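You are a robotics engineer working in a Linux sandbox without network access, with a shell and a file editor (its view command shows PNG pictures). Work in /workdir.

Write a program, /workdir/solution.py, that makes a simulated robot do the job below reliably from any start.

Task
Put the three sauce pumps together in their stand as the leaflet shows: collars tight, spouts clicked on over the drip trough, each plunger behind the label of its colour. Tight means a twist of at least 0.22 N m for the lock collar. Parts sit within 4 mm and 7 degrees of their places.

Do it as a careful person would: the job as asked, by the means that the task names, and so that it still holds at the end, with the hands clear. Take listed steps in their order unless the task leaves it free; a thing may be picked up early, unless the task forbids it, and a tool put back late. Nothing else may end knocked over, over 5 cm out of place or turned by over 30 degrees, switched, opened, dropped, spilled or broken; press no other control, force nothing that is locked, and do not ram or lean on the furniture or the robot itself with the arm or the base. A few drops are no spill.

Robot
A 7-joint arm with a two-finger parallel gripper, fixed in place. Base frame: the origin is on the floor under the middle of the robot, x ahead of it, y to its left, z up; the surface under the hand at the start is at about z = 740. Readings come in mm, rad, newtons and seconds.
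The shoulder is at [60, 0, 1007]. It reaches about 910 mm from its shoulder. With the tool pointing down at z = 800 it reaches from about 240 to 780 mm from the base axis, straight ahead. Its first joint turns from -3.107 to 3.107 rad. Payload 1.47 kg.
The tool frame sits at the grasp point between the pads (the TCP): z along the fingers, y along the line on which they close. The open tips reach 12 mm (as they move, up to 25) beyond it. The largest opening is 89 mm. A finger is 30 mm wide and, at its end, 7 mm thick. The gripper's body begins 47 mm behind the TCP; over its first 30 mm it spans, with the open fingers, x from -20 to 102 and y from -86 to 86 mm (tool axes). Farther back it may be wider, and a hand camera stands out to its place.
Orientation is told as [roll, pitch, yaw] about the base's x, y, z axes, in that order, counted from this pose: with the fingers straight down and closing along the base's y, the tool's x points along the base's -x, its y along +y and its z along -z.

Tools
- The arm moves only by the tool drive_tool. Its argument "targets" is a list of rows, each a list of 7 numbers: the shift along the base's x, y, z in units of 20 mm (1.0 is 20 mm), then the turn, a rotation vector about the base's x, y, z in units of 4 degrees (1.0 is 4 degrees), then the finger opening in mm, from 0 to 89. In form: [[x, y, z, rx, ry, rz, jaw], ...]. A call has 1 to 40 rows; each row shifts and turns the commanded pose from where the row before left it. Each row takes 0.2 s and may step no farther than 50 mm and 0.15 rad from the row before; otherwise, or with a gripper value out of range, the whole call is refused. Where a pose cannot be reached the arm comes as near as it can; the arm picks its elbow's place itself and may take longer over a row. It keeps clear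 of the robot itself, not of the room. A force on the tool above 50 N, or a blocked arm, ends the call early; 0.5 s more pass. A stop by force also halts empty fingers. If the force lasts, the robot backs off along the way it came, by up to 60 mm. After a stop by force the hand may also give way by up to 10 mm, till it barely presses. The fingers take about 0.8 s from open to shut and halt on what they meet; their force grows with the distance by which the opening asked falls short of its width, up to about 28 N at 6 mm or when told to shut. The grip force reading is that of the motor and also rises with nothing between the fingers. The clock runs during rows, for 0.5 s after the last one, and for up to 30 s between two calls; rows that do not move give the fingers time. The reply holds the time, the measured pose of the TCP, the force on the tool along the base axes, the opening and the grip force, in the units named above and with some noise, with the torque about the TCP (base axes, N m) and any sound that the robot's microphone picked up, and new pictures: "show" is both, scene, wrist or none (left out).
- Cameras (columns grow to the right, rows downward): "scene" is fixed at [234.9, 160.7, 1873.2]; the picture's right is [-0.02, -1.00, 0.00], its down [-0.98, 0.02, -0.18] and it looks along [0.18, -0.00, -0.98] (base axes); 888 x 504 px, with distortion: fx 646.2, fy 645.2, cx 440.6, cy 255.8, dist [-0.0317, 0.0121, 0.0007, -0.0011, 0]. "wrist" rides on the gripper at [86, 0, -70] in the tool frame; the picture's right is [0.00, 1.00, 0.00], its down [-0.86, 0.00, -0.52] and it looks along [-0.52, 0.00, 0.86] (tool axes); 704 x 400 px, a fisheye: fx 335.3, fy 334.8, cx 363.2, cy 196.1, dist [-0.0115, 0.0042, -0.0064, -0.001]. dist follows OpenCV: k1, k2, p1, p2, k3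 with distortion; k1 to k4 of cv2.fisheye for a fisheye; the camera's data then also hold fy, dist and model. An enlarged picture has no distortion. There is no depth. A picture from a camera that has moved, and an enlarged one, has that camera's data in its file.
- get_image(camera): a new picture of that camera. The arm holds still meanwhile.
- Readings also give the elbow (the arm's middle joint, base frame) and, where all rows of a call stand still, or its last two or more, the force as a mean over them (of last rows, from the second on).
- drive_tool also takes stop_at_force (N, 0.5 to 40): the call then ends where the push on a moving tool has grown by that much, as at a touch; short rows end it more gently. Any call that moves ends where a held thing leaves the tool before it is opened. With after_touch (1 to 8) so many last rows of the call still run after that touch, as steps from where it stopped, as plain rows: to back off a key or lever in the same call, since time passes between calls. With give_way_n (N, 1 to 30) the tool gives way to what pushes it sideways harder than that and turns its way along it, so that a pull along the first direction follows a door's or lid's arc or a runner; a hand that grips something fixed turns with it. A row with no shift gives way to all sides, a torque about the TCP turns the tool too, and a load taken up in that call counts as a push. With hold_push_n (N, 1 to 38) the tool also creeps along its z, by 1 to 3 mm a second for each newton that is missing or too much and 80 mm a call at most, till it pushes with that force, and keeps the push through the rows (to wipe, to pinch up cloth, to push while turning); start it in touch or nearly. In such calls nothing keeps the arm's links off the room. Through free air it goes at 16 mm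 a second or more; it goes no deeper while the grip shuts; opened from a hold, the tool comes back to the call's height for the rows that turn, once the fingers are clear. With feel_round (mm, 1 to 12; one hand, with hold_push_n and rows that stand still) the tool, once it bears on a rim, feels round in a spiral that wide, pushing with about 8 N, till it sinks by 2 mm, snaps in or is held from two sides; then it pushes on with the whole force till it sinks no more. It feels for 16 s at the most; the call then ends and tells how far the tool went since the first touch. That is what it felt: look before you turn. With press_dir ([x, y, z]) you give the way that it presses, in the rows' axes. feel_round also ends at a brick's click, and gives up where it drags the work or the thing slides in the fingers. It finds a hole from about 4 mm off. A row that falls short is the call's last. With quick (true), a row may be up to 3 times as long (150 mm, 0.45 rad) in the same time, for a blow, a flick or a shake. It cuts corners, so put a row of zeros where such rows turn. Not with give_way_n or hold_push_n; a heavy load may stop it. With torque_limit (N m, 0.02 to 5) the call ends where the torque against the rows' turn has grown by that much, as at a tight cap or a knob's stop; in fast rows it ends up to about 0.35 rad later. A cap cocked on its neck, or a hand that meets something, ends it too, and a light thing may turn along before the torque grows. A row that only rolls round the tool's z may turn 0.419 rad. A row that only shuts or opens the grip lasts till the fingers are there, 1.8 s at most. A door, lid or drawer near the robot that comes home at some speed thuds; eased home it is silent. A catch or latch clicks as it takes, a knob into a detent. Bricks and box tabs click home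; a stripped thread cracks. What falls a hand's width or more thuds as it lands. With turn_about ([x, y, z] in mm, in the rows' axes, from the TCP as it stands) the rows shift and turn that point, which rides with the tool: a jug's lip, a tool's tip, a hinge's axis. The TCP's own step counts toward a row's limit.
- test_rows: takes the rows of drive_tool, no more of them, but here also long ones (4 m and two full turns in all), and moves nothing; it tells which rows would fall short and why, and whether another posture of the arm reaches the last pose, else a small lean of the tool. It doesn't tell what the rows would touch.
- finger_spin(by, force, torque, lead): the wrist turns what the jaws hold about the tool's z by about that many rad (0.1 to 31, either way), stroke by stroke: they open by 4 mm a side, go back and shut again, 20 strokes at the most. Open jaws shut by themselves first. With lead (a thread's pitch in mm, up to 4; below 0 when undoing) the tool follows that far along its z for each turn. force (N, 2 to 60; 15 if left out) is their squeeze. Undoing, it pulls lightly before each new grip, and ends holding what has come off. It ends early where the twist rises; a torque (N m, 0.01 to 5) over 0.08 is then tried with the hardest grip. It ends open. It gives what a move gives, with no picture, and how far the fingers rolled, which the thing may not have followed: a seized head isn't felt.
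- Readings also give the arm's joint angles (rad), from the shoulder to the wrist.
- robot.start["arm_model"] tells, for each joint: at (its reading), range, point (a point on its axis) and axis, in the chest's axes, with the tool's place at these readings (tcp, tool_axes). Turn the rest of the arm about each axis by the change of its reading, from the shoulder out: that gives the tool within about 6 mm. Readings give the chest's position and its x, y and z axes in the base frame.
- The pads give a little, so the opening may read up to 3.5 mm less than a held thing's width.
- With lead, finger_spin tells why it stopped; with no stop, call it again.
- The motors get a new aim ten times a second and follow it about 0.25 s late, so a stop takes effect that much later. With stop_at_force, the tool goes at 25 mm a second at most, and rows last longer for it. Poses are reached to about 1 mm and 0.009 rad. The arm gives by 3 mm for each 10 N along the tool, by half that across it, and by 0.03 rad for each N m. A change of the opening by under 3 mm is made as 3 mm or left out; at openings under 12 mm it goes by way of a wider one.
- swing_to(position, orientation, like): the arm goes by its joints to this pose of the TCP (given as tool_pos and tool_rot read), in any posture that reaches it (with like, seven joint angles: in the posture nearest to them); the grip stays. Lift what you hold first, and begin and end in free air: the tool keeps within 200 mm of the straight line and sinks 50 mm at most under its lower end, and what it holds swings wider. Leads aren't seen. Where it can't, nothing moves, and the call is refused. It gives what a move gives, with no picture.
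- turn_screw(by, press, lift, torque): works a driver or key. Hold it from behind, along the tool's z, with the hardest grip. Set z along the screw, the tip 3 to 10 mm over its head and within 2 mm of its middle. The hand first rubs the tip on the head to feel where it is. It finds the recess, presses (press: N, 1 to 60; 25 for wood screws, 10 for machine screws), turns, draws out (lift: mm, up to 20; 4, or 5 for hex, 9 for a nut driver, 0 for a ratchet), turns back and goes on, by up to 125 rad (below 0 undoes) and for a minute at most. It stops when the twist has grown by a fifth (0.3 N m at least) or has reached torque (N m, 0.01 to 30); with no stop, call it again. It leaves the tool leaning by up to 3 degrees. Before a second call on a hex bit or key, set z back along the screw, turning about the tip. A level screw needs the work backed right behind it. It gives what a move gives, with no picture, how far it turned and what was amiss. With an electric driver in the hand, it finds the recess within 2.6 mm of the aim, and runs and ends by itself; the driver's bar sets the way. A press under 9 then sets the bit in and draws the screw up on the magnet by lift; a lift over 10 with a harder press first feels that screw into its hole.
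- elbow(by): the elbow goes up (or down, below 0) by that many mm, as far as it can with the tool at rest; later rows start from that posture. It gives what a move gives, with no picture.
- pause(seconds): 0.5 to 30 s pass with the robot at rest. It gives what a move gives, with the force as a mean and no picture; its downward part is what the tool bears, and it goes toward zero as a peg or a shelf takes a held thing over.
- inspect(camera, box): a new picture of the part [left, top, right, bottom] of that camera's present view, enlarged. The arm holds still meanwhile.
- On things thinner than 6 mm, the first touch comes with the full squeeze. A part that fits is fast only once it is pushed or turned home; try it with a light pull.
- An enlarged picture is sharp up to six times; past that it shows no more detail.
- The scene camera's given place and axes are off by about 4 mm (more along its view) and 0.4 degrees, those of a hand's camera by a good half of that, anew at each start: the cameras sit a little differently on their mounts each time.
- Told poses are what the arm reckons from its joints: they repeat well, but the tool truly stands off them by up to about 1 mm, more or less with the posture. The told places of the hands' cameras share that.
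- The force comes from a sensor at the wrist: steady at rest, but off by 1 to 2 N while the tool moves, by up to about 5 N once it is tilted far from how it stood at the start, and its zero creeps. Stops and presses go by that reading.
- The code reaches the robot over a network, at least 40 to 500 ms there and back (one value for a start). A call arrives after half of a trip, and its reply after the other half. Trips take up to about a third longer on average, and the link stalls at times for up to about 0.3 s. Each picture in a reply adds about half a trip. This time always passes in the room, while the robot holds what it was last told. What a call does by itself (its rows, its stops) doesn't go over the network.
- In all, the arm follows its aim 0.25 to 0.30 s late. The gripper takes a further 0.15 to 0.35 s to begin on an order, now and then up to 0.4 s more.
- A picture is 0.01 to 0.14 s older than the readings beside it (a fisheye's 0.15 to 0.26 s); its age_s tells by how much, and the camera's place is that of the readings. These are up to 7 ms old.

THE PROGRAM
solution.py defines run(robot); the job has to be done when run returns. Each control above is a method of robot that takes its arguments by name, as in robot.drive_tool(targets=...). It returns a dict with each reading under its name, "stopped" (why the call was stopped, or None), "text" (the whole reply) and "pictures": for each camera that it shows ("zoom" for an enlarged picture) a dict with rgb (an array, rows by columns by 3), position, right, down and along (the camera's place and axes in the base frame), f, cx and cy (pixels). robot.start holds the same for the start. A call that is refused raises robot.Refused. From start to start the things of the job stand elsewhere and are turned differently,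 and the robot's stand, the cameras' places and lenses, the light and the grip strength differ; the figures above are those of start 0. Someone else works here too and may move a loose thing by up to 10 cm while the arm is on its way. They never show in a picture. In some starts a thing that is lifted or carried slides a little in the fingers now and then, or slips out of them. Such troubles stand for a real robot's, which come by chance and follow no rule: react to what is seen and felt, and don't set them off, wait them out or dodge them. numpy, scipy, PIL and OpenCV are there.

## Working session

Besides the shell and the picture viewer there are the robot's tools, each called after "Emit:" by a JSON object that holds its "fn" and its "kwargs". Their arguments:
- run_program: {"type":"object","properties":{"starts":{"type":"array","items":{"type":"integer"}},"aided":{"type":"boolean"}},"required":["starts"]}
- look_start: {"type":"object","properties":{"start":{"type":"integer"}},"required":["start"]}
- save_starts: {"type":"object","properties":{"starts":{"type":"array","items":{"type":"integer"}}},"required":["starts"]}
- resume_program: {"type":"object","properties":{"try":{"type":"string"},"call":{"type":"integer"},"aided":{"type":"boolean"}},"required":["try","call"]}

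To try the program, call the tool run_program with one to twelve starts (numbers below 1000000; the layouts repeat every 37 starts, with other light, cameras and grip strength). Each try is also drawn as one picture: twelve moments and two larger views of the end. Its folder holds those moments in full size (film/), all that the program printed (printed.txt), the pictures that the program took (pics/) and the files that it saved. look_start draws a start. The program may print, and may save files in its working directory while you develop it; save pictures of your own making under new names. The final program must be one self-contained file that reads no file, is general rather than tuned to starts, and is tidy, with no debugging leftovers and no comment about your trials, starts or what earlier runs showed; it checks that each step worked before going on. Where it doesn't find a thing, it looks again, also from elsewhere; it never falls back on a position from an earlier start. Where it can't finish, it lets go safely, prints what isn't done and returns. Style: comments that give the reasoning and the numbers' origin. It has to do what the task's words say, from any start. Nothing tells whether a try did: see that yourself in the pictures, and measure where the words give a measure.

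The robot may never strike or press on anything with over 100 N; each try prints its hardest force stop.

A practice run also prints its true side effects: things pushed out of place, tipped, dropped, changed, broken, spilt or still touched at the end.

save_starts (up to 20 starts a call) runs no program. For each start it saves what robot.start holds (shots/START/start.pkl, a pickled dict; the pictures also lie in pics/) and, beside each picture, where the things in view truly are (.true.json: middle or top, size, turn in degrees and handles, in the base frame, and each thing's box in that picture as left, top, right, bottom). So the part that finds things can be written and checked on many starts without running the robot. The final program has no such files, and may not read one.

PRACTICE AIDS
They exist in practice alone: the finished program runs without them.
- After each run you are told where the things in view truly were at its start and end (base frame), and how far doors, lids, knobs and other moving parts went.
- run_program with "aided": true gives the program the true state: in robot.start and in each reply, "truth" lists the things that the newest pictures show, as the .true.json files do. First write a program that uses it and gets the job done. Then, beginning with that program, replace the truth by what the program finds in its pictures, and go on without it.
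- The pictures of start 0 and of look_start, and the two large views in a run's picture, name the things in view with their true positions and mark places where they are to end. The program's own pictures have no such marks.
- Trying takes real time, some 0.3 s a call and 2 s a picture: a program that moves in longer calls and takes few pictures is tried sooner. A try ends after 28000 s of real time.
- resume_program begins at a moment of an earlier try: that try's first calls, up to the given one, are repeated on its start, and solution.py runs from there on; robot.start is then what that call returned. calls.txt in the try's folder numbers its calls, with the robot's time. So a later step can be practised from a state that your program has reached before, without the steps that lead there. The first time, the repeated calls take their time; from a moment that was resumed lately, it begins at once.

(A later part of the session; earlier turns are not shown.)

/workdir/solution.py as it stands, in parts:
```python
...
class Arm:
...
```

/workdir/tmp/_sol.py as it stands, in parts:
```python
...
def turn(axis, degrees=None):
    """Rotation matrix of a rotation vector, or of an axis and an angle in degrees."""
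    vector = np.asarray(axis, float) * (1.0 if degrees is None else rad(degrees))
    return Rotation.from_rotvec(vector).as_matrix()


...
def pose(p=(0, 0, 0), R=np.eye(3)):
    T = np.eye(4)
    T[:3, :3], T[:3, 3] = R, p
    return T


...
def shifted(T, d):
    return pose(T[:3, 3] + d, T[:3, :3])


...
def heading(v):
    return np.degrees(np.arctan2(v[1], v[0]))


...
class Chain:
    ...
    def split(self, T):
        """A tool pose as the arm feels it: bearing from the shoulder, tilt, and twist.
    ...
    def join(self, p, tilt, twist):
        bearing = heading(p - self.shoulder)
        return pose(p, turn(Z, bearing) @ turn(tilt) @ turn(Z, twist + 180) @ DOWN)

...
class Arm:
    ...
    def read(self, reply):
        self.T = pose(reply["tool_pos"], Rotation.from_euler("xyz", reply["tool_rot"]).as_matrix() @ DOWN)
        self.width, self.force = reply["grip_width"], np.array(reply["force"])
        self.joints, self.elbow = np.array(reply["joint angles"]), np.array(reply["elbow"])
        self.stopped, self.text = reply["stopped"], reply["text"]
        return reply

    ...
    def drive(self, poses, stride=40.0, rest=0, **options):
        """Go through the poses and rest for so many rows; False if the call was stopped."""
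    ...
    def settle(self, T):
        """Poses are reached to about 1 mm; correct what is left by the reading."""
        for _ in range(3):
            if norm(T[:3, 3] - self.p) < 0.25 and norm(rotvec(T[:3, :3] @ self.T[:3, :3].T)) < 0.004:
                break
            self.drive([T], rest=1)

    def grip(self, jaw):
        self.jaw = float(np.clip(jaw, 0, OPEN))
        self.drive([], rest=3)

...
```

```bash
cd /workdir && cat src/30_vision.py src/50_arm.py tmp/lib.py tmp/tr.py dev/base0.py
```

```text
# ---------------------------------------------------------------------------------------------
# Vision: pictures, and the fitting of a shape's edges to them.
# ---------------------------------------------------------------------------------------------

class View:
    """One picture of the hand camera. `fix` corrects the camera's told place on its mount."""

    def __init__(self, picture, fix, tool=None, jaw=None):
        axes = np.column_stack([picture[k] for k in ("right", "down", "along")])
        self.told = pose(picture["position"], Rotation.from_matrix(axes).as_matrix())
        self.camera = self.told @ fix
        self.tool, self.jaw = tool, jaw
        self.focal = np.array([picture["f"], picture.get("fy", picture["f"])])
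        self.centre = np.array([picture["cx"], picture["cy"]]) - 0.5    # to pixel centres
        self.fisheye = np.array(picture["dist"]) if picture.get("model") == "fisheye" else None
        self.rgb = np.asarray(picture["rgb"], np.float32)
        # In the logarithm an edge is as strong on the black lid as on the white jar.
        self.log = cv2.GaussianBlur(np.log(self.rgb + 25.0), (0, 0), 0.9)
        self.hand = [] if tool is None else [s.at(tool) for s in hand_solids(jaw)]

    @property
    def eye(self):
        return self.camera[:3, 3]

    def project(self, points, camera=None):
        camera = self.camera if camera is None else camera
        p = (points - camera[:3, 3]) @ camera[:3, :3]
        if self.fisheye is None:
            return p[..., :2] / np.maximum(p[..., 2:], 1.0) * self.focal + self.centre
        r = norm(p[..., :2], axis=-1, keepdims=True) + 1e-9
        t = np.minimum(np.arctan2(r, p[..., 2:]), 1.3)
        t = t * (1 + sum(k * t ** (2 * i + 2) for i, k in enumerate(self.fisheye)))
        return p[..., :2] / r * t * self.focal + self.centre

    def within(self, pixels, border=4):
        height, width = self.rgb.shape[:2]
        return ((pixels > border) & (pixels < [width - 1 - border, height - 1 - border])).all(-1)

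    def shows(self, points, own=(), others=()):
        """Which points are in the picture and not hidden. A part's own solids are shrunk so that
        they spare its edges; the others are grown, as their outlines would pass for its edges."""
        seen = self.within(self.project(points))
        for solids, grow in ((own, -0.7), (self.hand, 1.0), (others, 0.7)):
            for s in solids:
                seen &= ~s.hides(points, self.eye, grow)
        return seen

    def sample(self, image, pixels):
        flat = pixels.astype(np.float32).reshape(-1, pixels.shape[-2], 2)
        values = cv2.remap(image, flat[..., 0], flat[..., 1], cv2.INTER_LINEAR,
                           borderMode=cv2.BORDER_REPLICATE)
        return values.reshape(pixels.shape[:-1] + image.shape[2:])


class Traces:
    """The edges that a picture has across each visible edge point of a shape, within `reach`."""

    def __init__(self, view, shape, T, reach, others):
        self.view = view
        points, along, signs = shape.edges_from(apply(inv(T), view.eye))
        world = apply(T, points)
        seen = view.shows(world, [s.at(T) for s in shape.solids], others)
        self.pixels = view.project(world)
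        step = view.project(apply(T, points + along)) - self.pixels
        self.scale = view.focal[0] / norm(world - view.eye, axis=1)       # pixels in a mm
        seen &= norm(step, axis=1) > 0.25 * self.scale                    # not seen end-on
        self.points, self.pixels, self.scale = points[seen], self.pixels[seen], self.scale[seen]
        self.count = len(self.points)
        if not self.count:
            return
        step, signs = step[seen], signs[seen]
        self.normal = unit(step) @ [[0, -1], [1, 0]]
        n = int(np.ceil(reach * np.median(self.scale) / 0.7)) + 3
        across = np.arange(-n, n + 1) * 0.7
        lines = self.pixels[:, None] + across[:, None] * self.normal[:, None]
        profile = np.mean([view.sample(view.log, lines + k * step[:, None])
                           for k in (-0.9, -0.45, 0, 0.45, 0.9)], axis=0)
        slope = (profile[:, 2:] - profile[:, :-2]) / 1.4
        size = norm(slope, axis=-1)
        before, here, after = size[:, :-2], size[:, 1:-1], size[:, 2:]
        peak = (here > before) & (here >= after)
        peak &= signs[:, None] * slope[:, 1:-1].sum(-1) >= 0
        bend = np.minimum(before - 2 * here + after, -1e-9)
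        self.offsets = across[2:-2] + 0.7 * np.clip(0.5 * (before - after) / bend, -0.5, 0.5)
        # Grain gives slopes of about 0.005 a pixel and a plain edge 0.05 or more.
        self.strength = peak * here ** 2 / (here ** 2 + 0.03 ** 2)

    def shift(self, T, camera=None):
        moved = self.view.project(apply(T, self.points), camera) - self.pixels
        return (moved * self.normal).sum(1)

    def nearest(self, T, spread):
        """For each point: how far off (mm) its likeliest edge lies, and how far to trust it."""
        gaps = (self.offsets - self.shift(T)[:, None]) / self.scale[:, None]
        spread = np.maximum(spread, 0.8 / self.scale)[:, None]
        trust = self.strength * np.exp(-0.5 * (gaps / spread) ** 2)
        best = trust.argmax(1)[:, None]
        return np.take_along_axis(gaps, best, 1)[:, 0], np.take_along_axis(trust, best, 1)[:, 0]


def fit(shape, T, views, slack, reach=3.0, others=(), frame=None, mount=None):
    """Move pose T till the shape's edges lie on those of the pictures; gives (pose, support).

    slack: how far T may be off (3 shifts in mm, 3 turns in degrees) along the axes of `frame`,
    by default the base's axes at the shape's origin. mount: the same for the camera on its
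    mount; the views' cameras are then corrected too. Support is the share of the visible edge
    that the pictures bear out.
    """
    frame = pose(T[:3, 3]) if frame is None else frame
    local = inv(frame) @ T
    slack = np.r_[slack, [] if mount is None else mount].reshape(-1, 6) * [1, 1, 1, *rad([1] * 3)]
    slack, cameras = slack.ravel(), [v.camera for v in views]
    v = np.zeros(len(slack))

    def placed(v):
        return frame @ nudge(v[:6]) @ local

    def mounted(v, k):
        return cameras[k] if mount is None else cameras[k] @ nudge(v[6:])

    for spreads in ([reach, reach * 0.7, reach * 0.5], [min(reach * 0.4, 1.2), 0.8, 0.6],
                    [0.5, 0.4, 0.3]):
        traces = [Traces(view, shape, placed(v), 2.2 * spreads[0], others) for view in views]
        if sum(t.count for t in traces) < 12:
            return T, 0.0
        for spread in np.repeat(spreads, 2):
            H, g = np.diag(slack ** -2.0), -v / slack ** 2
            for k, t in enumerate(traces):
                if not t.count:
                    continue
                gaps, trust = t.nearest(placed(v), spread)
                now = t.shift(placed(v))
                J = np.column_stack([t.shift(placed(v + d), mounted(v + d, k)) - now
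                                     for d in np.eye(len(v)) * 1e-4]) / 1e-4 / t.scale[:, None]
                # Neighbouring points err alike, so a picture counts as 40 measurements of 0.3 mm.
                w = trust * 40.0 / max(t.count, 60) / max(0.3, 0.5 / np.median(t.scale)) ** 2
                H, g = H + (J.T * w) @ J, g + (J.T * w) @ gaps
            v = v + np.linalg.solve(H, g)
            for k, view in enumerate(views):
                view.camera = mounted(v, k)
    trust = np.concatenate([t.nearest(placed(v), 0.6)[1] for t in traces if t.count])
    return placed(v), float(trust.mean())


# ---------------------------------------------------------------------------------------------
# The arm: reach, and moves.
# ---------------------------------------------------------------------------------------------

class Trouble(Exception):
    """A step did not go as it should; the message says how."""


def rodrigues(vectors):
    return Rotation.from_rotvec(vectors).as_matrix()


class Chain:
    """The arm's joints as robot.start describes them, for many poses at a time."""

    def __init__(self, start):
        model = start["arm_model"]
        chest = pose(start["chest position"], np.array(start["chest axes"]).T)
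        self.at, self.range = np.array(model["at"]), np.array(model["range"])
        self.points = apply(chest, model["point"])
        self.axes = unit(np.array(model["axis"]) @ chest[:3, :3].T)
        axes = Rotation.from_matrix(np.array(model["tool_axes"]).T).as_matrix()
        self.tool = chest @ pose(model["tcp"], axes)
        self.shoulder = self.points[1]

    def forward(self, q):
        """Tool poses, and each joint's point and axis."""
        T = np.tile(np.eye(4), (len(q), 1, 1))
        points, axes = np.zeros((2, len(q), 7, 3))
        for j, (point, axis) in enumerate(zip(self.points, self.axes)):
            points[:, j], axes[:, j] = T[:, :3, :3] @ point + T[:, :3, 3], T[:, :3, :3] @ axis
            step = np.tile(np.eye(4), (len(q), 1, 1))
            step[:, :3, :3] = rodrigues((q[:, j:j + 1] - self.at[j]) * axis)
            step[:, :3, 3] = point - step[:, :3, :3] @ point
            T = T @ step
        return T @ self.tool, points, axes

    def split(self, T):
        """A tool pose as the arm feels it: bearing from the shoulder, tilt, and twist.

        At twist 0 the camera points away from the robot and the last joint is in the middle of its
        range; it cannot pass the camera by the robot's side, at 180 degrees."""
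        bearing = heading(T[:3, 3] - self.shoulder)
        R = turn(Z, -bearing) @ T[:3, :3]
        tilt = swing(-Z, R[:, 2])
        return bearing, rotvec(tilt), heading(tilt.T @ R[:, 0])

    def join(self, p, tilt, twist):
        bearing = heading(p - self.shoulder)
        return pose(p, turn(Z, bearing) @ turn(tilt) @ turn(Z, twist + 180) @ DOWN)

    def solve(self, poses):
        """Joint angles with the elbow up, whether they will do, and the joints' points."""
        poses = np.array(poses)
        q = np.tile([0, 0.2, 0, 1.9, 0, 1.0, 0], (len(poses), 1))
        for row, T in zip(q, poses):
            bearing, _, twist = self.split(T)
            row[0], row[6] = rad(bearing), -rad(twist)
        free = [0, 1, 3, 4, 5, 6]
        for _ in range(24):
            T, points, axes = self.forward(q)
            turned = Rotation.from_matrix(poses[:, :3, :3] @ T[:, :3, :3].transpose(0, 2, 1))
            error = np.hstack([poses[:, :3, 3] - T[:, :3, 3], 200 * turned.as_rotvec()])
            J = np.concatenate([np.cross(axes, T[:, None, :3, 3] - points), 200 * axes], 2)[:, free]
            step = np.linalg.solve(J @ J.transpose(0, 2, 1) + 30 * np.eye(6), J @ error[..., None])
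            q[:, free] += step[..., 0] / np.maximum(1, np.abs(step).max(1) / 0.4)
        # The margins leave room for corrections; the elbow is straight at about 0.4 rad, and the
        # arm swings its elbow aside when that joint nears its fold.
        fine = (norm(error, axis=1) < 1.5) & (q[:, 3] > 0.65) & (q[:, 3] < 2.85)
        fine &= ((q > self.range[:, 0] + 0.2) & (q < self.range[:, 1] - 0.2)).all(1)
        return q, fine, points


class Arm:
    """Moves the tool and keeps the latest readings."""

    def __init__(self, robot):
        self.robot, self.chain, self.jaw = robot, Chain(robot.start), OPEN
        self.read(robot.start)

    def read(self, reply):
        self.T = pose(reply["tool_pos"], Rotation.from_euler("xyz", reply["tool_rot"]).as_matrix() @ DOWN)
        self.width, self.force = reply["grip_width"], np.array(reply["force"])
        self.joints, self.elbow = np.array(reply["joint angles"]), np.array(reply["elbow"])
        self.stopped, self.text = reply["stopped"], reply["text"]
        return reply

    @property
    def p(self):
        return self.T[:3, 3]

    def rows(self, poses, stride):
        """Rows through the poses: at most `stride` mm and, within the tool's limit, 7 degrees each."""
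        rows, last = [], self.T
        for T in poses:
            shift, spin = T[:3, 3] - last[:3, 3], rotvec(T[:3, :3] @ last[:3, :3].T)
            n = int(max(1, np.ceil(norm(shift) / stride), np.ceil(norm(spin) / rad(7))))
            rows += [[*(shift / n / 20), *(np.degrees(spin) / n / 4), self.jaw]] * n
            last = T
        return [[float(value) for value in row] for row in rows]

    def drive(self, poses, stride=40.0, rest=0, **options):
        """Go through the poses and rest for so many rows; False if the call was stopped."""
        rows = self.rows(poses, stride) + [[0.0] * 6 + [float(self.jaw)]] * rest
        for first in range(0, len(rows), 40):
            self.read(self.robot.drive_tool(targets=rows[first:first + 40], **options))
            if self.stopped:
                return False
        return True

    def settle(self, T):
        """Poses are reached to about 1 mm; correct what is left by the reading."""
        for _ in range(3):
            if norm(T[:3, 3] - self.p) < 0.25 and norm(rotvec(T[:3, :3] @ self.T[:3, :3].T)) < 0.004:
                break
            self.drive([T], rest=1)

    def grip(self, jaw):
        self.jaw = float(np.clip(jaw, 0, OPEN))
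        self.drive([], rest=3)

    def raise_elbow(self):
        """The arm lets its elbow drift aside, which uses up the last joint's range."""
        _, fine, points = self.chain.solve([self.T])
        if fine[0] and norm(points[0, 3] - self.elbow) > 90:
            self.read(self.robot.elbow(by=200))

import sys,glob,json,os,pickle,importlib.util
sys.path.insert(0,'/workdir/tmp')
import numpy as np, cv2
np.set_printoptions(precision=2,suppress=True,linewidth=200)
_src=''.join(open(f).read() for f in sorted(glob.glob('/workdir/src/*.py')))
open('/workdir/tmp/_sol.py','w').write(_src)
import _sol as S
from _sol import *
import vw
from vw import hcat,vcat,load
def draw(view,items,size=None,gamma=1.0,others=()):
    im=np.ascontiguousarray((255*(view.rgb[:,:,::-1]/255)**gamma).astype(np.uint8))
    k=1 if size is None else size/im.shape[1]
    if size: im=cv2.resize(im,None,fx=k,fy=k,interpolation=cv2.INTER_CUBIC if k>1 else cv2.INTER_AREA)
    for shape,T in items:
        t=Traces(view,shape,T,1.5,others)
        if not t.count: continue
        g,tr=t.nearest(T,0.6)
        for q,w in zip(t.pixels,tr):
            cv2.circle(im,tuple(int(round(((c+.5)*k-.5)*16)) for c in q),16,(0,255,0) if w>.4 else (0,0,255),-1,cv2.LINE_AA,4)
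    return im
def rect(views,T,u,v,ur,vr,s,tick=10,gamma=1,o=(0,0,0)):
    """mean rectified picture in the frame T"""
    ims=[];us=np.arange(ur[0],ur[1],1/s); vs=np.arange(vr[1],vr[0],-1/s)
    P=apply(T,np.array(o,float)+us[None,:,None]*np.array(u,float)+vs[:,None,None]*np.array(v,float))
    acc=0;n=1e-6
    for w in views:
        q=w.project(P); m=w.within(q)[...,None]; acc=acc+m*w.sample(w.rgb,q); n=n+m
    im=np.ascontiguousarray((255*np.clip(acc/n/255,0,1)**gamma).astype(np.uint8)[:,:,::-1])
    ov=im.copy()
    tu=range(int(np.ceil(ur[0]/tick))*tick,int(ur[1])+1,tick); tv=range(int(np.ceil(vr[0]/tick))*tick,int(vr[1])+1,tick)
    for t in tu: x=int(round((t-ur[0])*s)); cv2.line(ov,(x,0),(x,im.shape[0]),(0,255,255),1)
    for t in tv: y=int(round((vr[1]-t)*s)); cv2.line(ov,(0,y),(im.shape[1],y),(0,255,255),1)
    im=cv2.addWeighted(im,.7,ov,.3,0)
    for t in tu: cv2.putText(im,str(t),(int((t-ur[0])*s)+1,12),0,.38,(0,0,255),1)
    for t in tv: cv2.putText(im,str(t),(0,int((vr[1]-t)*s)-2),0,.38,(0,0,255),1)
    return im
def section(views,T,a,b,zs,out=(0,0,0),width=6,mn=.25):
    """edges crossing the line a-b (xy): for each, position along the line and height where the views agree"""
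    a,b=np.array([*a,0.]),np.array([*b,0.]); L=norm(b-a); u=(b-a)/L; n=np.cross(Z,u)
    s=np.arange(0,L,.1); zs=np.arange(*zs,.25); acc=0;cnt=1e-6
    for w in views:
        P=a+s[None,:,None]*u+zs[:,None,None]*Z
        qs=[w.project(apply(T,P+k*n)) for k in np.linspace(-width/2,width/2,7)]
        pr=np.mean([w.sample(w.log,q) for q in qs],0); sc=w.focal[0]/norm(apply(T,a)-w.eye)
        g=norm(np.gradient(cv2.GaussianBlur(pr,(0,0),1.5,sigmaY=.01),axis=1),axis=-1)*10/sc; m=w.within(qs[3])
        acc=acc+m*g/(g+.06); cnt=cnt+m
    E=acc/cnt
    from scipy.ndimage import maximum_filter
    pk=(E==maximum_filter(E,(17,9)))&(E>mn)
    ax=np.argmax(np.abs(u))
    return sorted((round(float(a[ax]+s[j]*u[ax]),1),float(zs[i]),round(float(E[i,j]),2)) for i,j in zip(*np.nonzero(pk)))
import json,pickle,numpy as np
def things(i):
    out=[]
    for c in ('scene','wrist'):
        for t in json.load(open(f'shots/{i}/pics/000_{c}.true.json'))['things']:
            if not any(t['name']==o['name'] and t['centre']==o['centre'] for o in out): out.append(t)
    return out
if __name__=='__main__':
  for i in range(37):
    T=things(i); d=pickle.load(open(f'shots/{i}/start.pkl','rb'))
    s=d['pictures']['scene']; w=d['pictures']['wrist']
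    tr=[t for t in T if t['name']=='drip trough']
    st=[t for t in T if t['name']=='sauce stand']
    print(i,'tool',d['tool_pos'],'chest',d['chest position'][2],'cam',s['position'],round(s['f']),s['rgb'].shape[:2],s['model'],'w',round(w['f']),w['rgb'].shape[:2],w['model'][:4],'tr',tr and (tr[0]['centre'],tr[0]['yaw']),'st',st and (st[0]['centre'],st[0]['yaw']))
import numpy as np, cv2, pickle, time
from scipy.spatial.transform import Rotation as Rot
R0=np.diag([-1.,1.,-1.])
def rot_of(rpy): return Rot.from_euler('xyz',rpy).as_matrix()@R0
def rpy_of(R): return Rot.from_matrix(R@R0.T).as_euler('xyz')
def Rz(a): return Rot.from_euler('z',a).as_matrix()
def ori(yaw,pitch=0,roll=0): return rot_of(np.radians([roll,pitch,yaw]))
class Arm:
    def __init__(s,robot):
        s.robot=robot; s.take(robot.start); s.jaw=89; s.n=0; s.pics=[]
    def take(s,r):
        s.r=r; s.p=np.array(r['tool_pos'],float); s.R=rot_of(r['tool_rot']); return r
    def go(s,p=None,R=None,jaw=None,step=40,astep=0.13,hold=0,**kw):
        p=s.p if p is None else np.array(p,float); R=s.R if R is None else R
        if jaw is not None: s.jaw=jaw
        d=p-s.p; w=Rot.from_matrix(R@s.R.T).as_rotvec()
        n=int(max(1,np.ceil(np.linalg.norm(d)/step),np.ceil(np.linalg.norm(w)/astep)))
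        rows=[list(d/n/20)+list(np.degrees(w/n)/4)+[s.jaw]]*n+[[0]*6+[s.jaw]]*hold
        for i in range(0,len(rows),40):
            r=s.take(s.robot.drive_tool(targets=[[float(v) for v in x] for x in rows[i:i+40]],**kw))
            if r['stopped']: print('STOP',r['stopped']); break
        return r
    def snap(s,cam='wrist'):
        r=s.robot.get_image(camera=cam); return r['pictures'][cam]
    def zoom(s,box,cam='wrist'):
        r=s.robot.inspect(camera=cam,box=[int(b) for b in box]); return r['pictures']['zoom']
    def look(s,target,dist,yaw,elev):
        # camera looks at target from dist, heading yaw, elev degrees below horizontal
        R=ori(yaw,pitch=elev-58.9)
        al=R@np.array([-.516,0,.856]); c=np.array(target)-al*dist
        return s.go(c-R@np.array([86,0,-70]),R)
def proj(c,P):
    P=np.asarray(P,float)-c['position']; x,y,z=P@c['right'],P@c['down'],P@c['along']
    m=c.get('model')
    if m=='fisheye':
        r=np.hypot(x,y)+1e-9; t=np.arctan2(r,z); k=c['dist']; td=t*(1+k[0]*t**2+k[1]*t**4+k[2]*t**6+k[3]*t**8)
        a,b=x/r*td,y/r*td
    else:
        a,b=x/z,y/z
        if m=='radial':
            k1,k2,p1,p2,k3=c['dist']; r2=a*a+b*b; g=1+k1*r2+k2*r2*r2+k3*r2**3
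            a,b=a*g+2*p1*a*b+p2*(r2+2*a*a),b*g+p1*(r2+2*b*b)+2*p2*a*b
    return np.stack([c['f']*a+c['cx'],c.get('fy',c['f'])*b+c['cy']],-1)
```

View /workdir/start0/pics/000_scene.png

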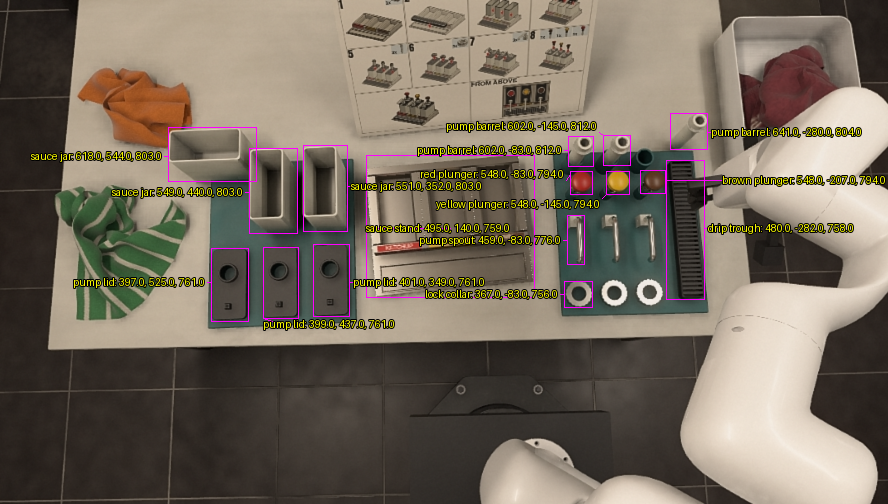

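```bash
cd /workdir && ls runs/009_start9 runs/009_start9/pics | head -150 | tr '\n' ' '; cat shots/9/pics/000_scene.true.json | head -c 3500; cat tmp/vw.py tmp/mont.py; cat dev/t.py
```

```text
runs/009_start9: calls.txt film film.png pics printed.txt solution.py  runs/009_start9/pics: 000_scene.json 000_scene.png 000_wrist.json 000_wrist.png 007_zoom.json 007_zoom.png 012_zoom.json 012_zoom.png 017_zoom.json 017_zoom.png 022_zoom.json 022_zoom.png 027_zoom.json 027_zoom.png 032_zoom.json 032_zoom.png 035_zoom.json 035_zoom.png 039_zoom.json 039_zoom.png 043_zoom.json 043_zoom.png 046_zoom.json 046_zoom.png 050_zoom.json 050_zoom.png 056_zoom.json 056_zoom.png 061_zoom.json 061_zoom.png 066_zoom.json 066_zoom.png 071_zoom.json 071_zoom.png 076_zoom.json 076_zoom.png 081_zoom.json 081_zoom.png 085_zoom.json 085_zoom.png 090_zoom.json 090_zoom.png 095_zoom.json 095_zoom.png 100_zoom.json 100_zoom.png 103_zoom.json 103_zoom.png 107_zoom.json 107_zoom.png 110_zoom.json 110_zoom.png 114_zoom.json 114_zoom.png 117_zoom.json 117_zoom.png 123_zoom.json 123_zoom.png {"time_s": 0.0, "things": [{"name": "sauce stand", "centre": [440.0, -25.0, 759.0], "size": [280.0, 226.0, 38.0], "yaw": -90.0, "tilt": 0, "foot_top_z": [740.0, 778.0], "box": [382, 166, 528, 301]}, {"name": "sauce jar", "centre": [505.0, 373.0, 803.0], "size": [56.0, 120.0, 110.0], "yaw": -90.0, "tilt": 0, "foot_top_z": [748.0, 858.0], "box": [252, 241, 308, 306]}, {"name": "sauce jar", "centre": [505.0, 285.0, 803.0], "size": [56.0, 120.0, 110.0], "yaw": -90.0, "tilt": 0, "foot_top_z": [748.0, 858.0], "box": [290, 224, 343, 290]}, {"name": "sauce jar", "centre": [529.0, 184.0, 803.0], "size": [56.0, 120.0, 110.0], "yaw": -60.0, "tilt": 0, "foot_top_z": [748.0, 858.0], "box": [323, 199, 386, 259]}, {"name": "pump lid",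 "centre": [355.0, 285.0, 761.0], "size": [60.0, 124.0, 27.0], "yaw": -90.0, "tilt": 0, "foot_top_z": [748.0, 775.0], "box": [326, 291, 371, 350]}, {"name": "pump lid", "centre": [355.0, 373.0, 761.0], "size": [60.0, 124.0, 27.0], "yaw": -90.0, "tilt": 0, "foot_top_z": [748.0, 775.0], "box": [290, 308, 334, 368]}, {"name": "pump barrel", "centre": [552.0, -233.0, 812.0], "size": [32.0, 32.0, 129.0], "yaw": -90.0, "tilt": 0, "foot_top_z": [748.0, 877.0], "box": [508, 130, 525, 156]}, {"name": "red plunger", "centre": [498.0, -233.0, 794.0], "size": [34.0, 33.0, 93.0], "yaw": -90.0, "tilt": 0, "foot_top_z": [748.0, 841.0], "box": [519, 156, 534, 175]}, {"name": "pump barrel", "centre": [552.0, -295.0, 812.0], "size": [32.0, 32.0, 129.0], "yaw": -90.0, "tilt": 0, "foot_top_z": [748.0, 877.0], "box": [531, 119, 549, 145]}, {"name": "yellow plunger", "centre": [498.0, -295.0, 794.0], "size": [34.0, 33.0, 93.0], "yaw": -90.0, "tilt": 0, "foot_top_z": [748.0, 841.0], "box": [542, 145, 558, 165]}, {"name": "pump lid", "centre": [355.0, 197.0, 761.0], "size": [60.0, 124.0, 27.0], "yaw": -90.0, "tilt": 0, "foot_top_z": [748.0, 775.0], "box": [362, 276, 406, 334]}, {"name": "pump barrel", "centre": [552.0, -357.0, 812.0], "size": [32.0, 32.0, 129.0], "yaw": -90.0, "tilt": 0, "foot_top_z": [748.0, 877.0], "box": [553, 108, 573, 135]}, {"name": "brown plunger", "centre": [498.0, -357.0, 794.0], "size": [34.0, 33.0, 93.0], "yaw": -90.0, "tilt": 0, "foot_top_z": [748.0, 841.0], "box": [564, 134, 581, 155]}, {"name": "drip trough", "centre": [430.0, -432.0, 758.0], "size": [250.0, 40.0, 20.0], "yaw": 0.0, "tilt": 0, "foot_top_z": [748.0, 768.0], "box": [573, 121, 639, 215]}, {"name": "lock collar", "centre": [312.0, -220.0, 756.0], "size": [46.0, 46.0, 16.0], "yaw": -56.0, "tilt": 0, "foot_top_z":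 [748.0, 764.0], "box": [543, 235, 563, 255]}, {"name": "pump spout", "centre": [409.0, -233.0, 776.0], "size": [20.0, 89.0, 59.0], "yaw": -90.0, "tilt": 3, "foot_top_z": [744.0, 808.0], "box": [525, 187, 551, 220]}]}import json,cv2,numpy as np
def load(f):
    d=json.load(open(f.replace('.png','.json'))); d['rgb']=cv2.imread(f)[:,:,::-1].copy()
    for k in('position','right','down','along'): d[k]=np.array(d[k],float)
    return d
def proj(c,P):
    P=np.asarray(P,float)-c['position']; x,y,z=P@c['right'],P@c['down'],P@c['along']
    m=c.get('model')
    if m=='fisheye':
        r=np.hypot(x,y)+1e-9; t=np.arctan2(r,z); k=c['dist']; td=t*(1+k[0]*t**2+k[1]*t**4+k[2]*t**6+k[3]*t**8)
        a,b=x/r*td,y/r*td
    else:
        a,b=x/z,y/z
        if m=='radial':
            k1,k2,p1,p2,k3=c['dist']; r2=a*a+b*b; g=1+k1*r2+k2*r2*r2+k3*r2**3
            a,b=a*g+2*p1*a*b+p2*(r2+2*a*a),b*g+p1*(r2+2*b*b)+2*p2*a*b
    return np.stack([c['f']*a+c['cx'],c.get('fy',c['f'])*b+c['cy']],-1)
def rect(c,o,u,v,ur,vr,s,tick=10,gamma=1,grid=True):
    us=np.arange(ur[0],ur[1],1/s); vs=np.arange(vr[1],vr[0],-1/s)
    P=np.array(o,float)+us[None,:,None]*np.array(u,float)+vs[:,None,None]*np.array(v,float)
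    q=proj(c,P).astype(np.float32)
    im=cv2.remap(c['rgb'][:,:,::-1],q[...,0],q[...,1],cv2.INTER_CUBIC)
    im=(255*(im/255.)**gamma).astype(np.uint8)
    if grid:
        ov=im.copy()
        for t in range(int(np.ceil(ur[0]/tick))*tick,int(ur[1])+1,tick):
            x=int(round((t-ur[0])*s)); cv2.line(ov,(x,0),(x,im.shape[0]),(0,255,255),1)
        for t in range(int(np.ceil(vr[0]/tick))*tick,int(vr[1])+1,tick):
            y=int(round((vr[1]-t)*s)); cv2.line(ov,(0,y),(im.shape[1],y),(0,255,255),1)
        im=cv2.addWeighted(im,.65,ov,.35,0)
        for t in range(int(np.ceil(ur[0]/tick))*tick,int(ur[1])+1,tick):
            cv2.putText(im,str(t),(int((t-ur[0])*s)+1,12),0,.38,(0,0,255),1)
        for t in range(int(np.ceil(vr[0]/tick))*tick,int(vr[1])+1,tick):
            cv2.putText(im,str(t),(0,int((vr[1]-t)*s)-2),0,.38,(0,0,255),1)
    return im
def hcat(ims):
    H=max(i.shape[0] for i in ims)
    return np.hstack([np.pad(i,((0,H-i.shape[0]),(0,4),(0,0))) for i in ims])
def vcat(ims):
    W=max(i.shape[1] for i in ims)
    return np.vstack([np.pad(i,((0,4),(0,W-i.shape[1]),(0,0))) for i in ims])
import sys,cv2,numpy as np
def mont(files,out,cols=3,w=600,labels=None):
    ims=[]
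    for i,f in enumerate(files):
        im=cv2.imread(f) if isinstance(f,str) else f
        h=int(im.shape[0]*w/im.shape[1]); im=cv2.resize(im,(w,h),interpolation=cv2.INTER_AREA if w<im.shape[1] else cv2.INTER_CUBIC)
        if labels: cv2.putText(im,str(labels[i]),(5,20),0,0.7,(0,255,255),2)
        ims.append(im)
    H=max(i.shape[0] for i in ims)
    rows=(len(ims)+cols-1)//cols
    M=np.zeros((rows*H,cols*w,3),np.uint8)
    for i,im in enumerate(ims):
        M[(i//cols)*H:(i//cols)*H+im.shape[0],(i%cols)*w:(i%cols+1)*w]=im
    cv2.imwrite(out,M)
if __name__=='__main__':
    mont(sys.argv[4:],sys.argv[1],int(sys.argv[2]),int(sys.argv[3]),labels=[f.split('/')[-1][:12] for f in sys.argv[4:]])
def run(robot):
    a=Arm(robot)
    print(robot.test_rows(targets=[[10,0,0,0,0,0,89],[15,0,0,0,0,0,89],[0,0,0,0,0,-20,89],[0,0,0,0,0,-20,89]]))
    def shot(tg,d,yaw,el,half=60):
        r=a.look(tg,d,yaw,el)
        a.go(hold=2)
        a.zoom([363-half,196-half,363+half,196+half])
        print(a.r['tool_pos'],a.r['tool_rot'],a.r['joint angles'])
    a.go([440,-25,1080],ori(60))
    S=np.array([440,-25,765.])
    for yaw in (60,120,180,240,300):
        a.go([440,-25,1060],ori(yaw))
        shot(S,330,yaw,59,150)
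    a.go([440,-25,1060],ori(180))
    shot(S,330,180,89,150)
    for o in ((30,88),(30,-88),(-80,88),(-80,-88)):
        shot(S+[*o,0],230,180,89,120)
    shot(S,260,180,65,170)
    a.go([400,250,1060],ori(200))
    Lp=np.array([355,285,765.])
    for yaw,el in ((90,59),(150,59),(210,89),(270,59),(330,59)):
        a.go([355,285,1000],ori(yaw))
        shot(Lp,220,yaw,el,110)
    a.go([400,250,1060],ori(200))
    shot([505,285,850],220,200,89,120)
    shot([505,285,820],300,200,59,100)
    a.go([450,0,1150],ori(180))
    shot([750,-25,880],420,180,125,199-3)
    a.go([450,-200,1150],ori(180))
    shot([750,-25,880],480,205,125,196)
    a.go([450,-400,1150],ori(140))
    shot([650,-600,850],400,140,110,196)
    shot([430,-432,768],330,140,89,140)
    shot([409,-295,780],220,140,89,100)
    shot([317,-295,764],200,140,89,60)
    shot([498,-295,840],200,140,89,60)
    shot([552,-295,877],180,140,89,60)
    a.go([450,-300,1100],ori(140))
    a.go([450,-200,1100],ori(30))
    shot([550,-560,850],450,30,59,196)
```

```bash
cd /workdir && P=runs/009_start9/pics; python3 tmp/mont.py tmp/m1.png 4 440 $P/032_zoom.png $P/056_zoom.png $P/085_zoom.png $P/103_zoom.png $P/107_zoom.png $P/110_zoom.png $P/114_zoom.png $P/117_zoom.png; ls runs/007_start0/pics | grep png | tr '\n' ' '; python3 tmp/mont.py tmp/m2.png 4 440 $(ls runs/007_start0/pics/*zoom.png | head -12)
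```

```text
000_scene.png 000_wrist.png 006_zoom.png 010_zoom.png 013_zoom.png 019_zoom.png 022_zoom.png 027_zoom.png 031_zoom.png 034_zoom.png 042_zoom.png 046_zoom.png 053_zoom.png 056_zoom.png 
```

View /workdir/tmp/m1.png

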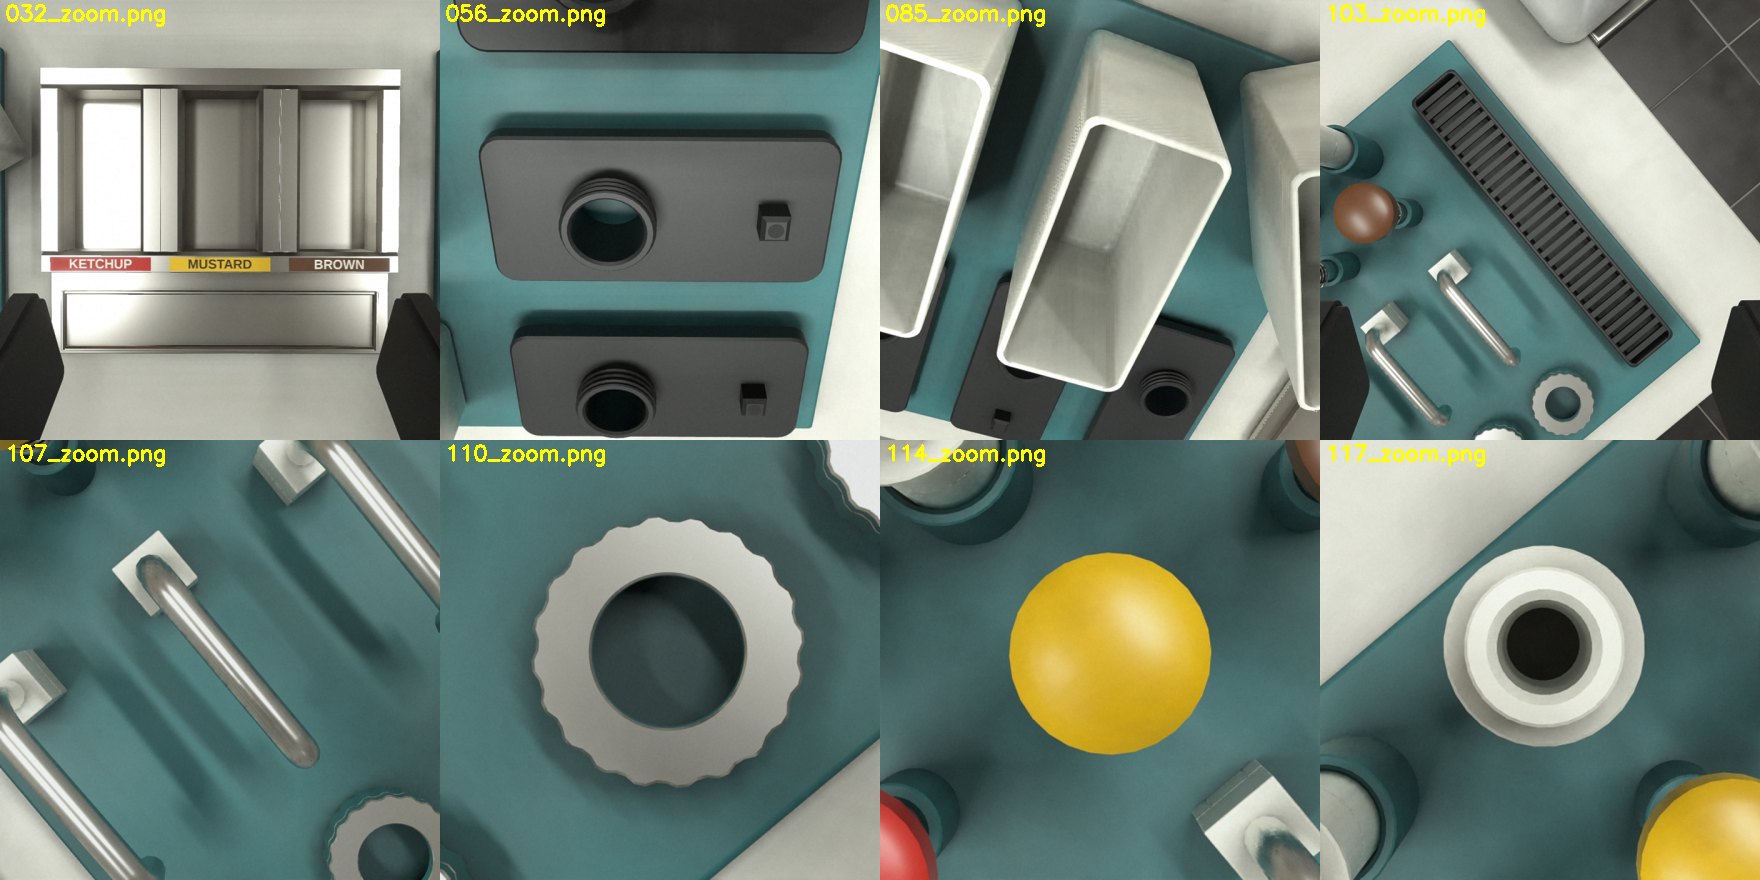

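View /workdir/tmp/m2.png

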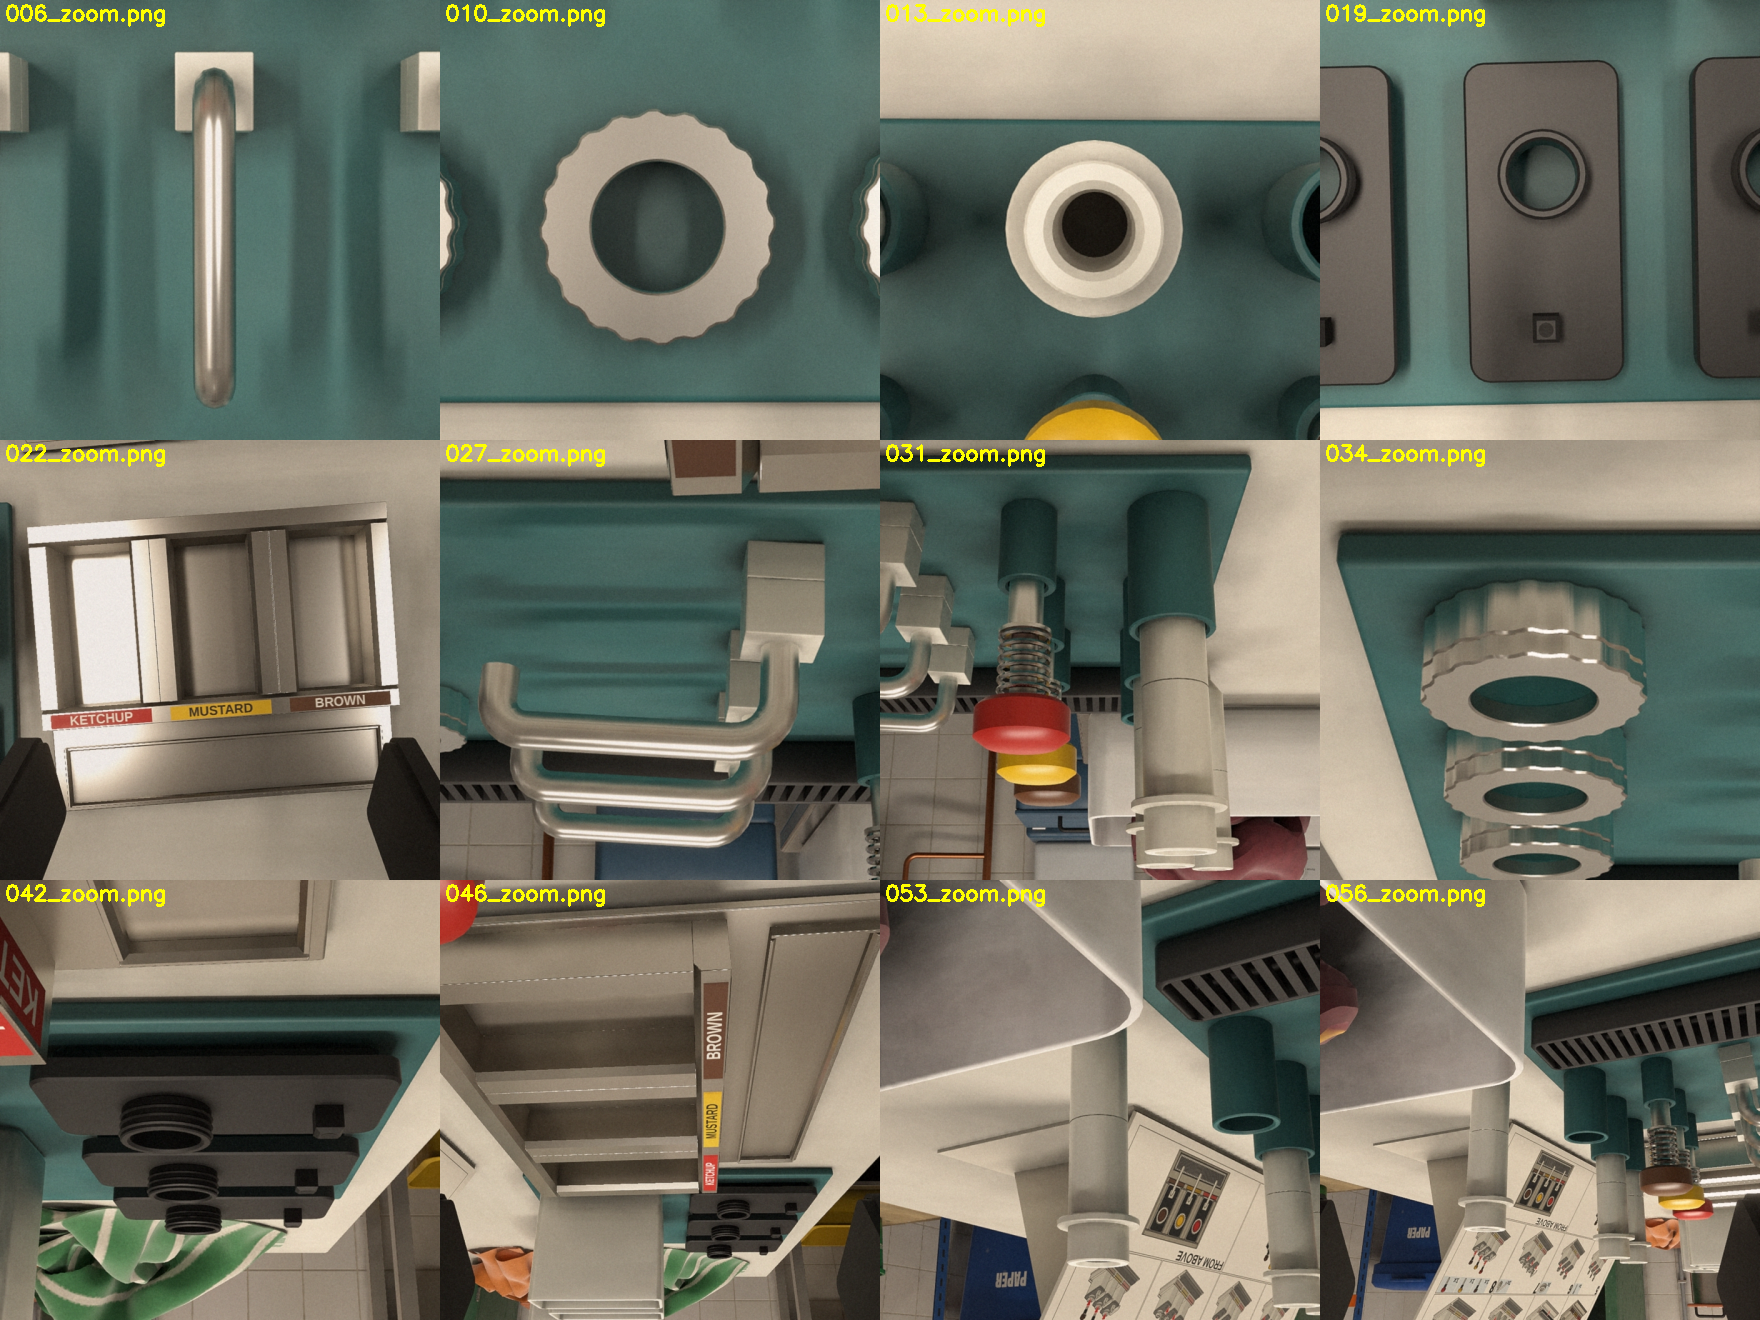

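```bash
cd /workdir && cat > dev/m1.py <<'EOF'

def tool(p,head):
    return pose(p,turn(Z,head+180)@DOWN)
def run(robot):
    a=Arm(robot)
    def say(tag): print(tag,'p',a.p.round(1),'w',a.width,'F',a.force,'|',a.stopped, flush=True)
    def go(p,head,**k):
        _,t0,w0=a.chain.split(a.T); _,t1,w1=a.chain.split(tool(p,head))
        n=int(max(1,abs(w1-w0)/7,norm(np.array(p)-a.p)/40))+1
        a.drive([a.chain.join(a.p+(p-a.p)*s,t0+(t1-t0)*s,w0+(w1-w0)*s) for s in np.arange(1,n+1)/n],**k)
    def dz(d,**k): return a.drive([shifted(a.T,d*Z)],**k)
    def pic(box=(167,4,559,396)): robot.inspect(camera='wrist',box=list(box))
    def pick(xy,ztip,head,w,name):
        z=ztip+tip(w)
        a.jaw=min(89,w+22); go(np.array([*a.p[:2],1050]),heading(a.T[:3,0])); go(np.array([*xy,1050]),head,rest=1)
        go(np.array([*xy,z+50]),head,rest=1); pic()
        go(np.array([*xy,z]),head,stride=15,rest=1); say(name+' at')
        a.grip(0); say(name+' grip')
        dz(25,stride=10,rest=2); say(name+' lifted')
        go(np.array([*xy,1050]),head,rest=2); pic()
        return z
    def hover(xy,z,head,name):
        go(np.array([*xy,1050]),head,rest=1); go(np.array([*xy,z]),head,rest=2); a.settle(tool([*xy,z],head)); say(name+' hover'); pic()
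    def leave(w,name):
        print(a.text[:900])
        a.grip(w+14); say(name+' open'); dz(50,stride=15,rest=2); pic()
    z=pick((430,-432),756,0,40,'trough')
    hover((355,-25),z+15,90,'trough'); dz(-25,stop_at_force=6); say('trough down'); leave(40,'trough')
    z=pick((505,285),828,0,56,'jar')
    hover((475,65),z+42,0,'jar'); dz(-55,stop_at_force=6); say('jar down'); leave(56,'jar')
    z=pick((355,285),756.5,0,60,'lid')
    hover((475,65),z+120,0,'lid'); dz(-30,stop_at_force=6); say('lid down'); leave(60,'lid')
    z=pick((552,-233),866,0,24,'barrel')
    hover((493,65),z+138,0,'barrel'); dz(-135,stop_at_force=6); say('barrel down'); leave(24,'barrel')
    z=pick((317,-295),752,0,46,'collar')
    hover((493,65),z+152,0,'collar'); dz(-40,stop_at_force=4); say('collar down'); pic()
    print(a.text)
    for k in range(3):
        a.read(robot.finger_spin(by=12,force=15,torque=0.3,lead=2.5)); say('spin'); print(a.text)
        if 'twist' in a.text or a.stopped: break
    a.jaw=a.width
    dz(50,stride=15,rest=2); pic()
EOF
cat src/*.py dev/m1.py > solution.py
```

```text
(no output)
```

Emit:
{"fn": "run_program", "kwargs": {"starts": [9], "aided": true}}

```text
start 9: the program ran to its end; ended at 147 s after 95 calls; force stops 0; side effects: none; picture: runs/010_start9/film.png
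truly, at the start (base frame, mm): sauce stand middle [440.0, -25.0, 759.0], turned -90.0 degrees; sauce jar middle [505.0, 373.0, 803.0], turned -90.0 degrees; sauce jar middle [505.0, 285.0, 803.0], turned -90.0 degrees; sauce jar middle [529.0, 184.0, 803.0], turned -60.0 degrees; pump lid middle [355.0, 285.0, 761.0], turned -90.0 degrees; pump lid middle [355.0, 373.0, 761.0], turned -90.0 degrees; pump barrel middle [552.0, -233.0, 812.0], turned -90.0 degrees; red plunger middle [498.0, -233.0, 794.0], turned -90.0 degrees; pump barrel middle [552.0, -295.0, 812.0], turned -90.0 degrees; yellow plunger middle [498.0, -295.0, 794.0], turned -90.0 degrees; pump lid middle [355.0, 197.0, 761.0], turned -90.0 degrees; pump barrel middle [552.0, -357.0, 812.0], turned -90.0 degrees; brown plunger middle [498.0, -357.0, 794.0], turned -90.0 degrees; drip trough middle [430.0, -432.0, 758.0], turned 0.0 degrees; lock collar middle [312.0, -220.0, 756.0], turned -56.0 degrees; pump spout middle [409.0, -233.0, 776.0], turned -90.0 degrees
truly, at the end (base frame, mm): sauce stand middle [440.0, -25.0, 759.0], turned -90.0 degrees; sauce jar middle [505.0, 373.0, 803.0], turned -90.0 degrees; sauce jar middle [499.0, 294.0, 803.0], turned -89.0 degrees; sauce jar middle [529.0, 184.0, 803.0], turned -60.0 degrees; pump lid middle [476.0, 65.0, 783.0], turned -91.0 degrees; pump lid middle [355.0, 373.0, 761.0], turned -90.0 degrees; pump barrel middle [490.0, 73.0, 810.0], turned -115.0 degrees; red plunger middle [498.0, -233.0, 794.0], turned -90.0 degrees; pump barrel middle [552.0, -295.0, 812.0], turned -90.0 degrees; yellow plunger middle [498.0, -295.0, 794.0], turned -90.0 degrees; pump lid middle [355.0, 197.0, 761.0], turned -90.0 degrees; pump barrel middle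 [552.0, -357.0, 812.0], turned -90.0 degrees; brown plunger middle [498.0, -357.0, 794.0], turned -90.0 degrees; drip trough middle [355.0, -26.0, 758.0], turned 90.0 degrees; lock collar middle [312.0, -220.0, 756.0], turned -56.0 degrees; pump spout middle [409.0, -233.0, 776.0], turned -90.0 degrees
.1  891.4] w 46.5 F [ 0.  -0.1  0.2] | None
barrel grip p [ 552.  -234.   891.5] w 24.1 F [0.  0.1 0.2] | None
barrel lifted p [ 552.9 -233.2  916.1] w 24.1 F [ 0.  -0.1 -0.6] | None
barrel hover p [ 493.    65.  1028.9] w 24.1 F [-0.3  0.1 -0.6] | None
barrel down p [493.3  64.8 910.1] w 23.4 F [ 0.   0.2 -0.6] | stopped in row 4: the force on the tool changed by as much as was asked; the commanded pose now lies on the row's line, as far along as the tool got
t: 114.0
tool_pos: [493.3, 64.8, 910.1]
tool_rot: [-0.004, -0.002, 3.14]
force: [0.0, 0.2, -0.6]
wrist_torque: [0.05, -0.02, -0.01]
grip_width: 23.4
gripper_force: 28.1
joint angles: [-0.297, -0.038, 0.442, 2.253, 0.024, 0.925, 0.131]
elbow: [101.0, 11.0, 1301.9]
joints allow a turn about the tool's z of: [2.793, -3.142]
chest position: [-0.1, 0.0, 1007.0]
chest axes: [[1.0, 0.0, 0.0], [0.0, 1.0, 0.0], [0.0, 0.0, 1.0]]
stopped in row 4: the force on the tool changed by as much as was asked; the commanded pose now lies on the row's line, as far along as the tool got
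barrel open p [493.2  64.7 910.5] w 37.4 F [ 0.1  0.  -0.1] | None
collar at p [ 317.3 -294.7  775.7] w 68.2 F [-0.3  0.8  2.8] | None
collar grip p [ 317.3 -295.2  776.7] w 45.5 F [0.1 0.4 4.4] | None
collar lifted p [ 316.7 -294.9  800.2] w 34.6 F [ 0.   0.4 -0.2] | stopped in row 5: the held thing left the tool; the commanded pose is now the measured one
collar hover p [492.7  64.7 927.5] w 0.0 F [0.1 0.3 0.1] | None
collar down p [492.7  65.1 886.9] w 0.0 F [-0.1 -0.2 -0.2] | None
t: 142.4
tool_pos: [492.7, 65.1, 886.9]
tool_rot: [0.009, -0.002, -3.136]
force: [-0.1, -0.2, -0.2]
wrist_torque: [0.01, 0.0, 0.01]
grip_width: 0.0
gripper_force: 21.2
joint angles: [-0.199, 0.0, 0.353, 2.285, -0.01, 0.859, 0.154]
elbow: [112.1, 8.0, 1300.0]
joints allow a turn about the tool's z of: [2.793, -3.142]
chest position: [-0.1, 0.0, 1007.0]
chest axes: [[1.0, 0.0, 0.0], [0.0, 1.0, 0.0], [0.0, 0.0, 1.0]]
spin p [492.9  65.  887.3] w 0.0 F [-0.2  0.2  0.1] | the jaws are shut, and hold nothing
t: 144.7
tool_pos: [492.9, 65.0, 887.3]
tool_rot: [0.009, 0.0, -3.136]
force: [-0.2, 0.2, 0.1]
mean force: [-0.1, -0.02, -0.07]
wrist_torque: [-0.03, -0.02, 0.0]
grip_width: 0.0
gripper_force: 21.4
joint angles: [-0.201, 0.0, 0.353, 2.285, -0.01, 0.859, 0.154]
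elbow: [112.1, 8.0, 1300.0]
chest position: [-0.1, 0.0, 1007.0]
chest axes: [[1.0, 0.0, 0.0], [0.0, 1.0, 0.0], [0.0, 0.0, 1.0]]
fingers rolled: 0.0
strokes: 0
stopped: the jaws are shut, and hold nothing
```

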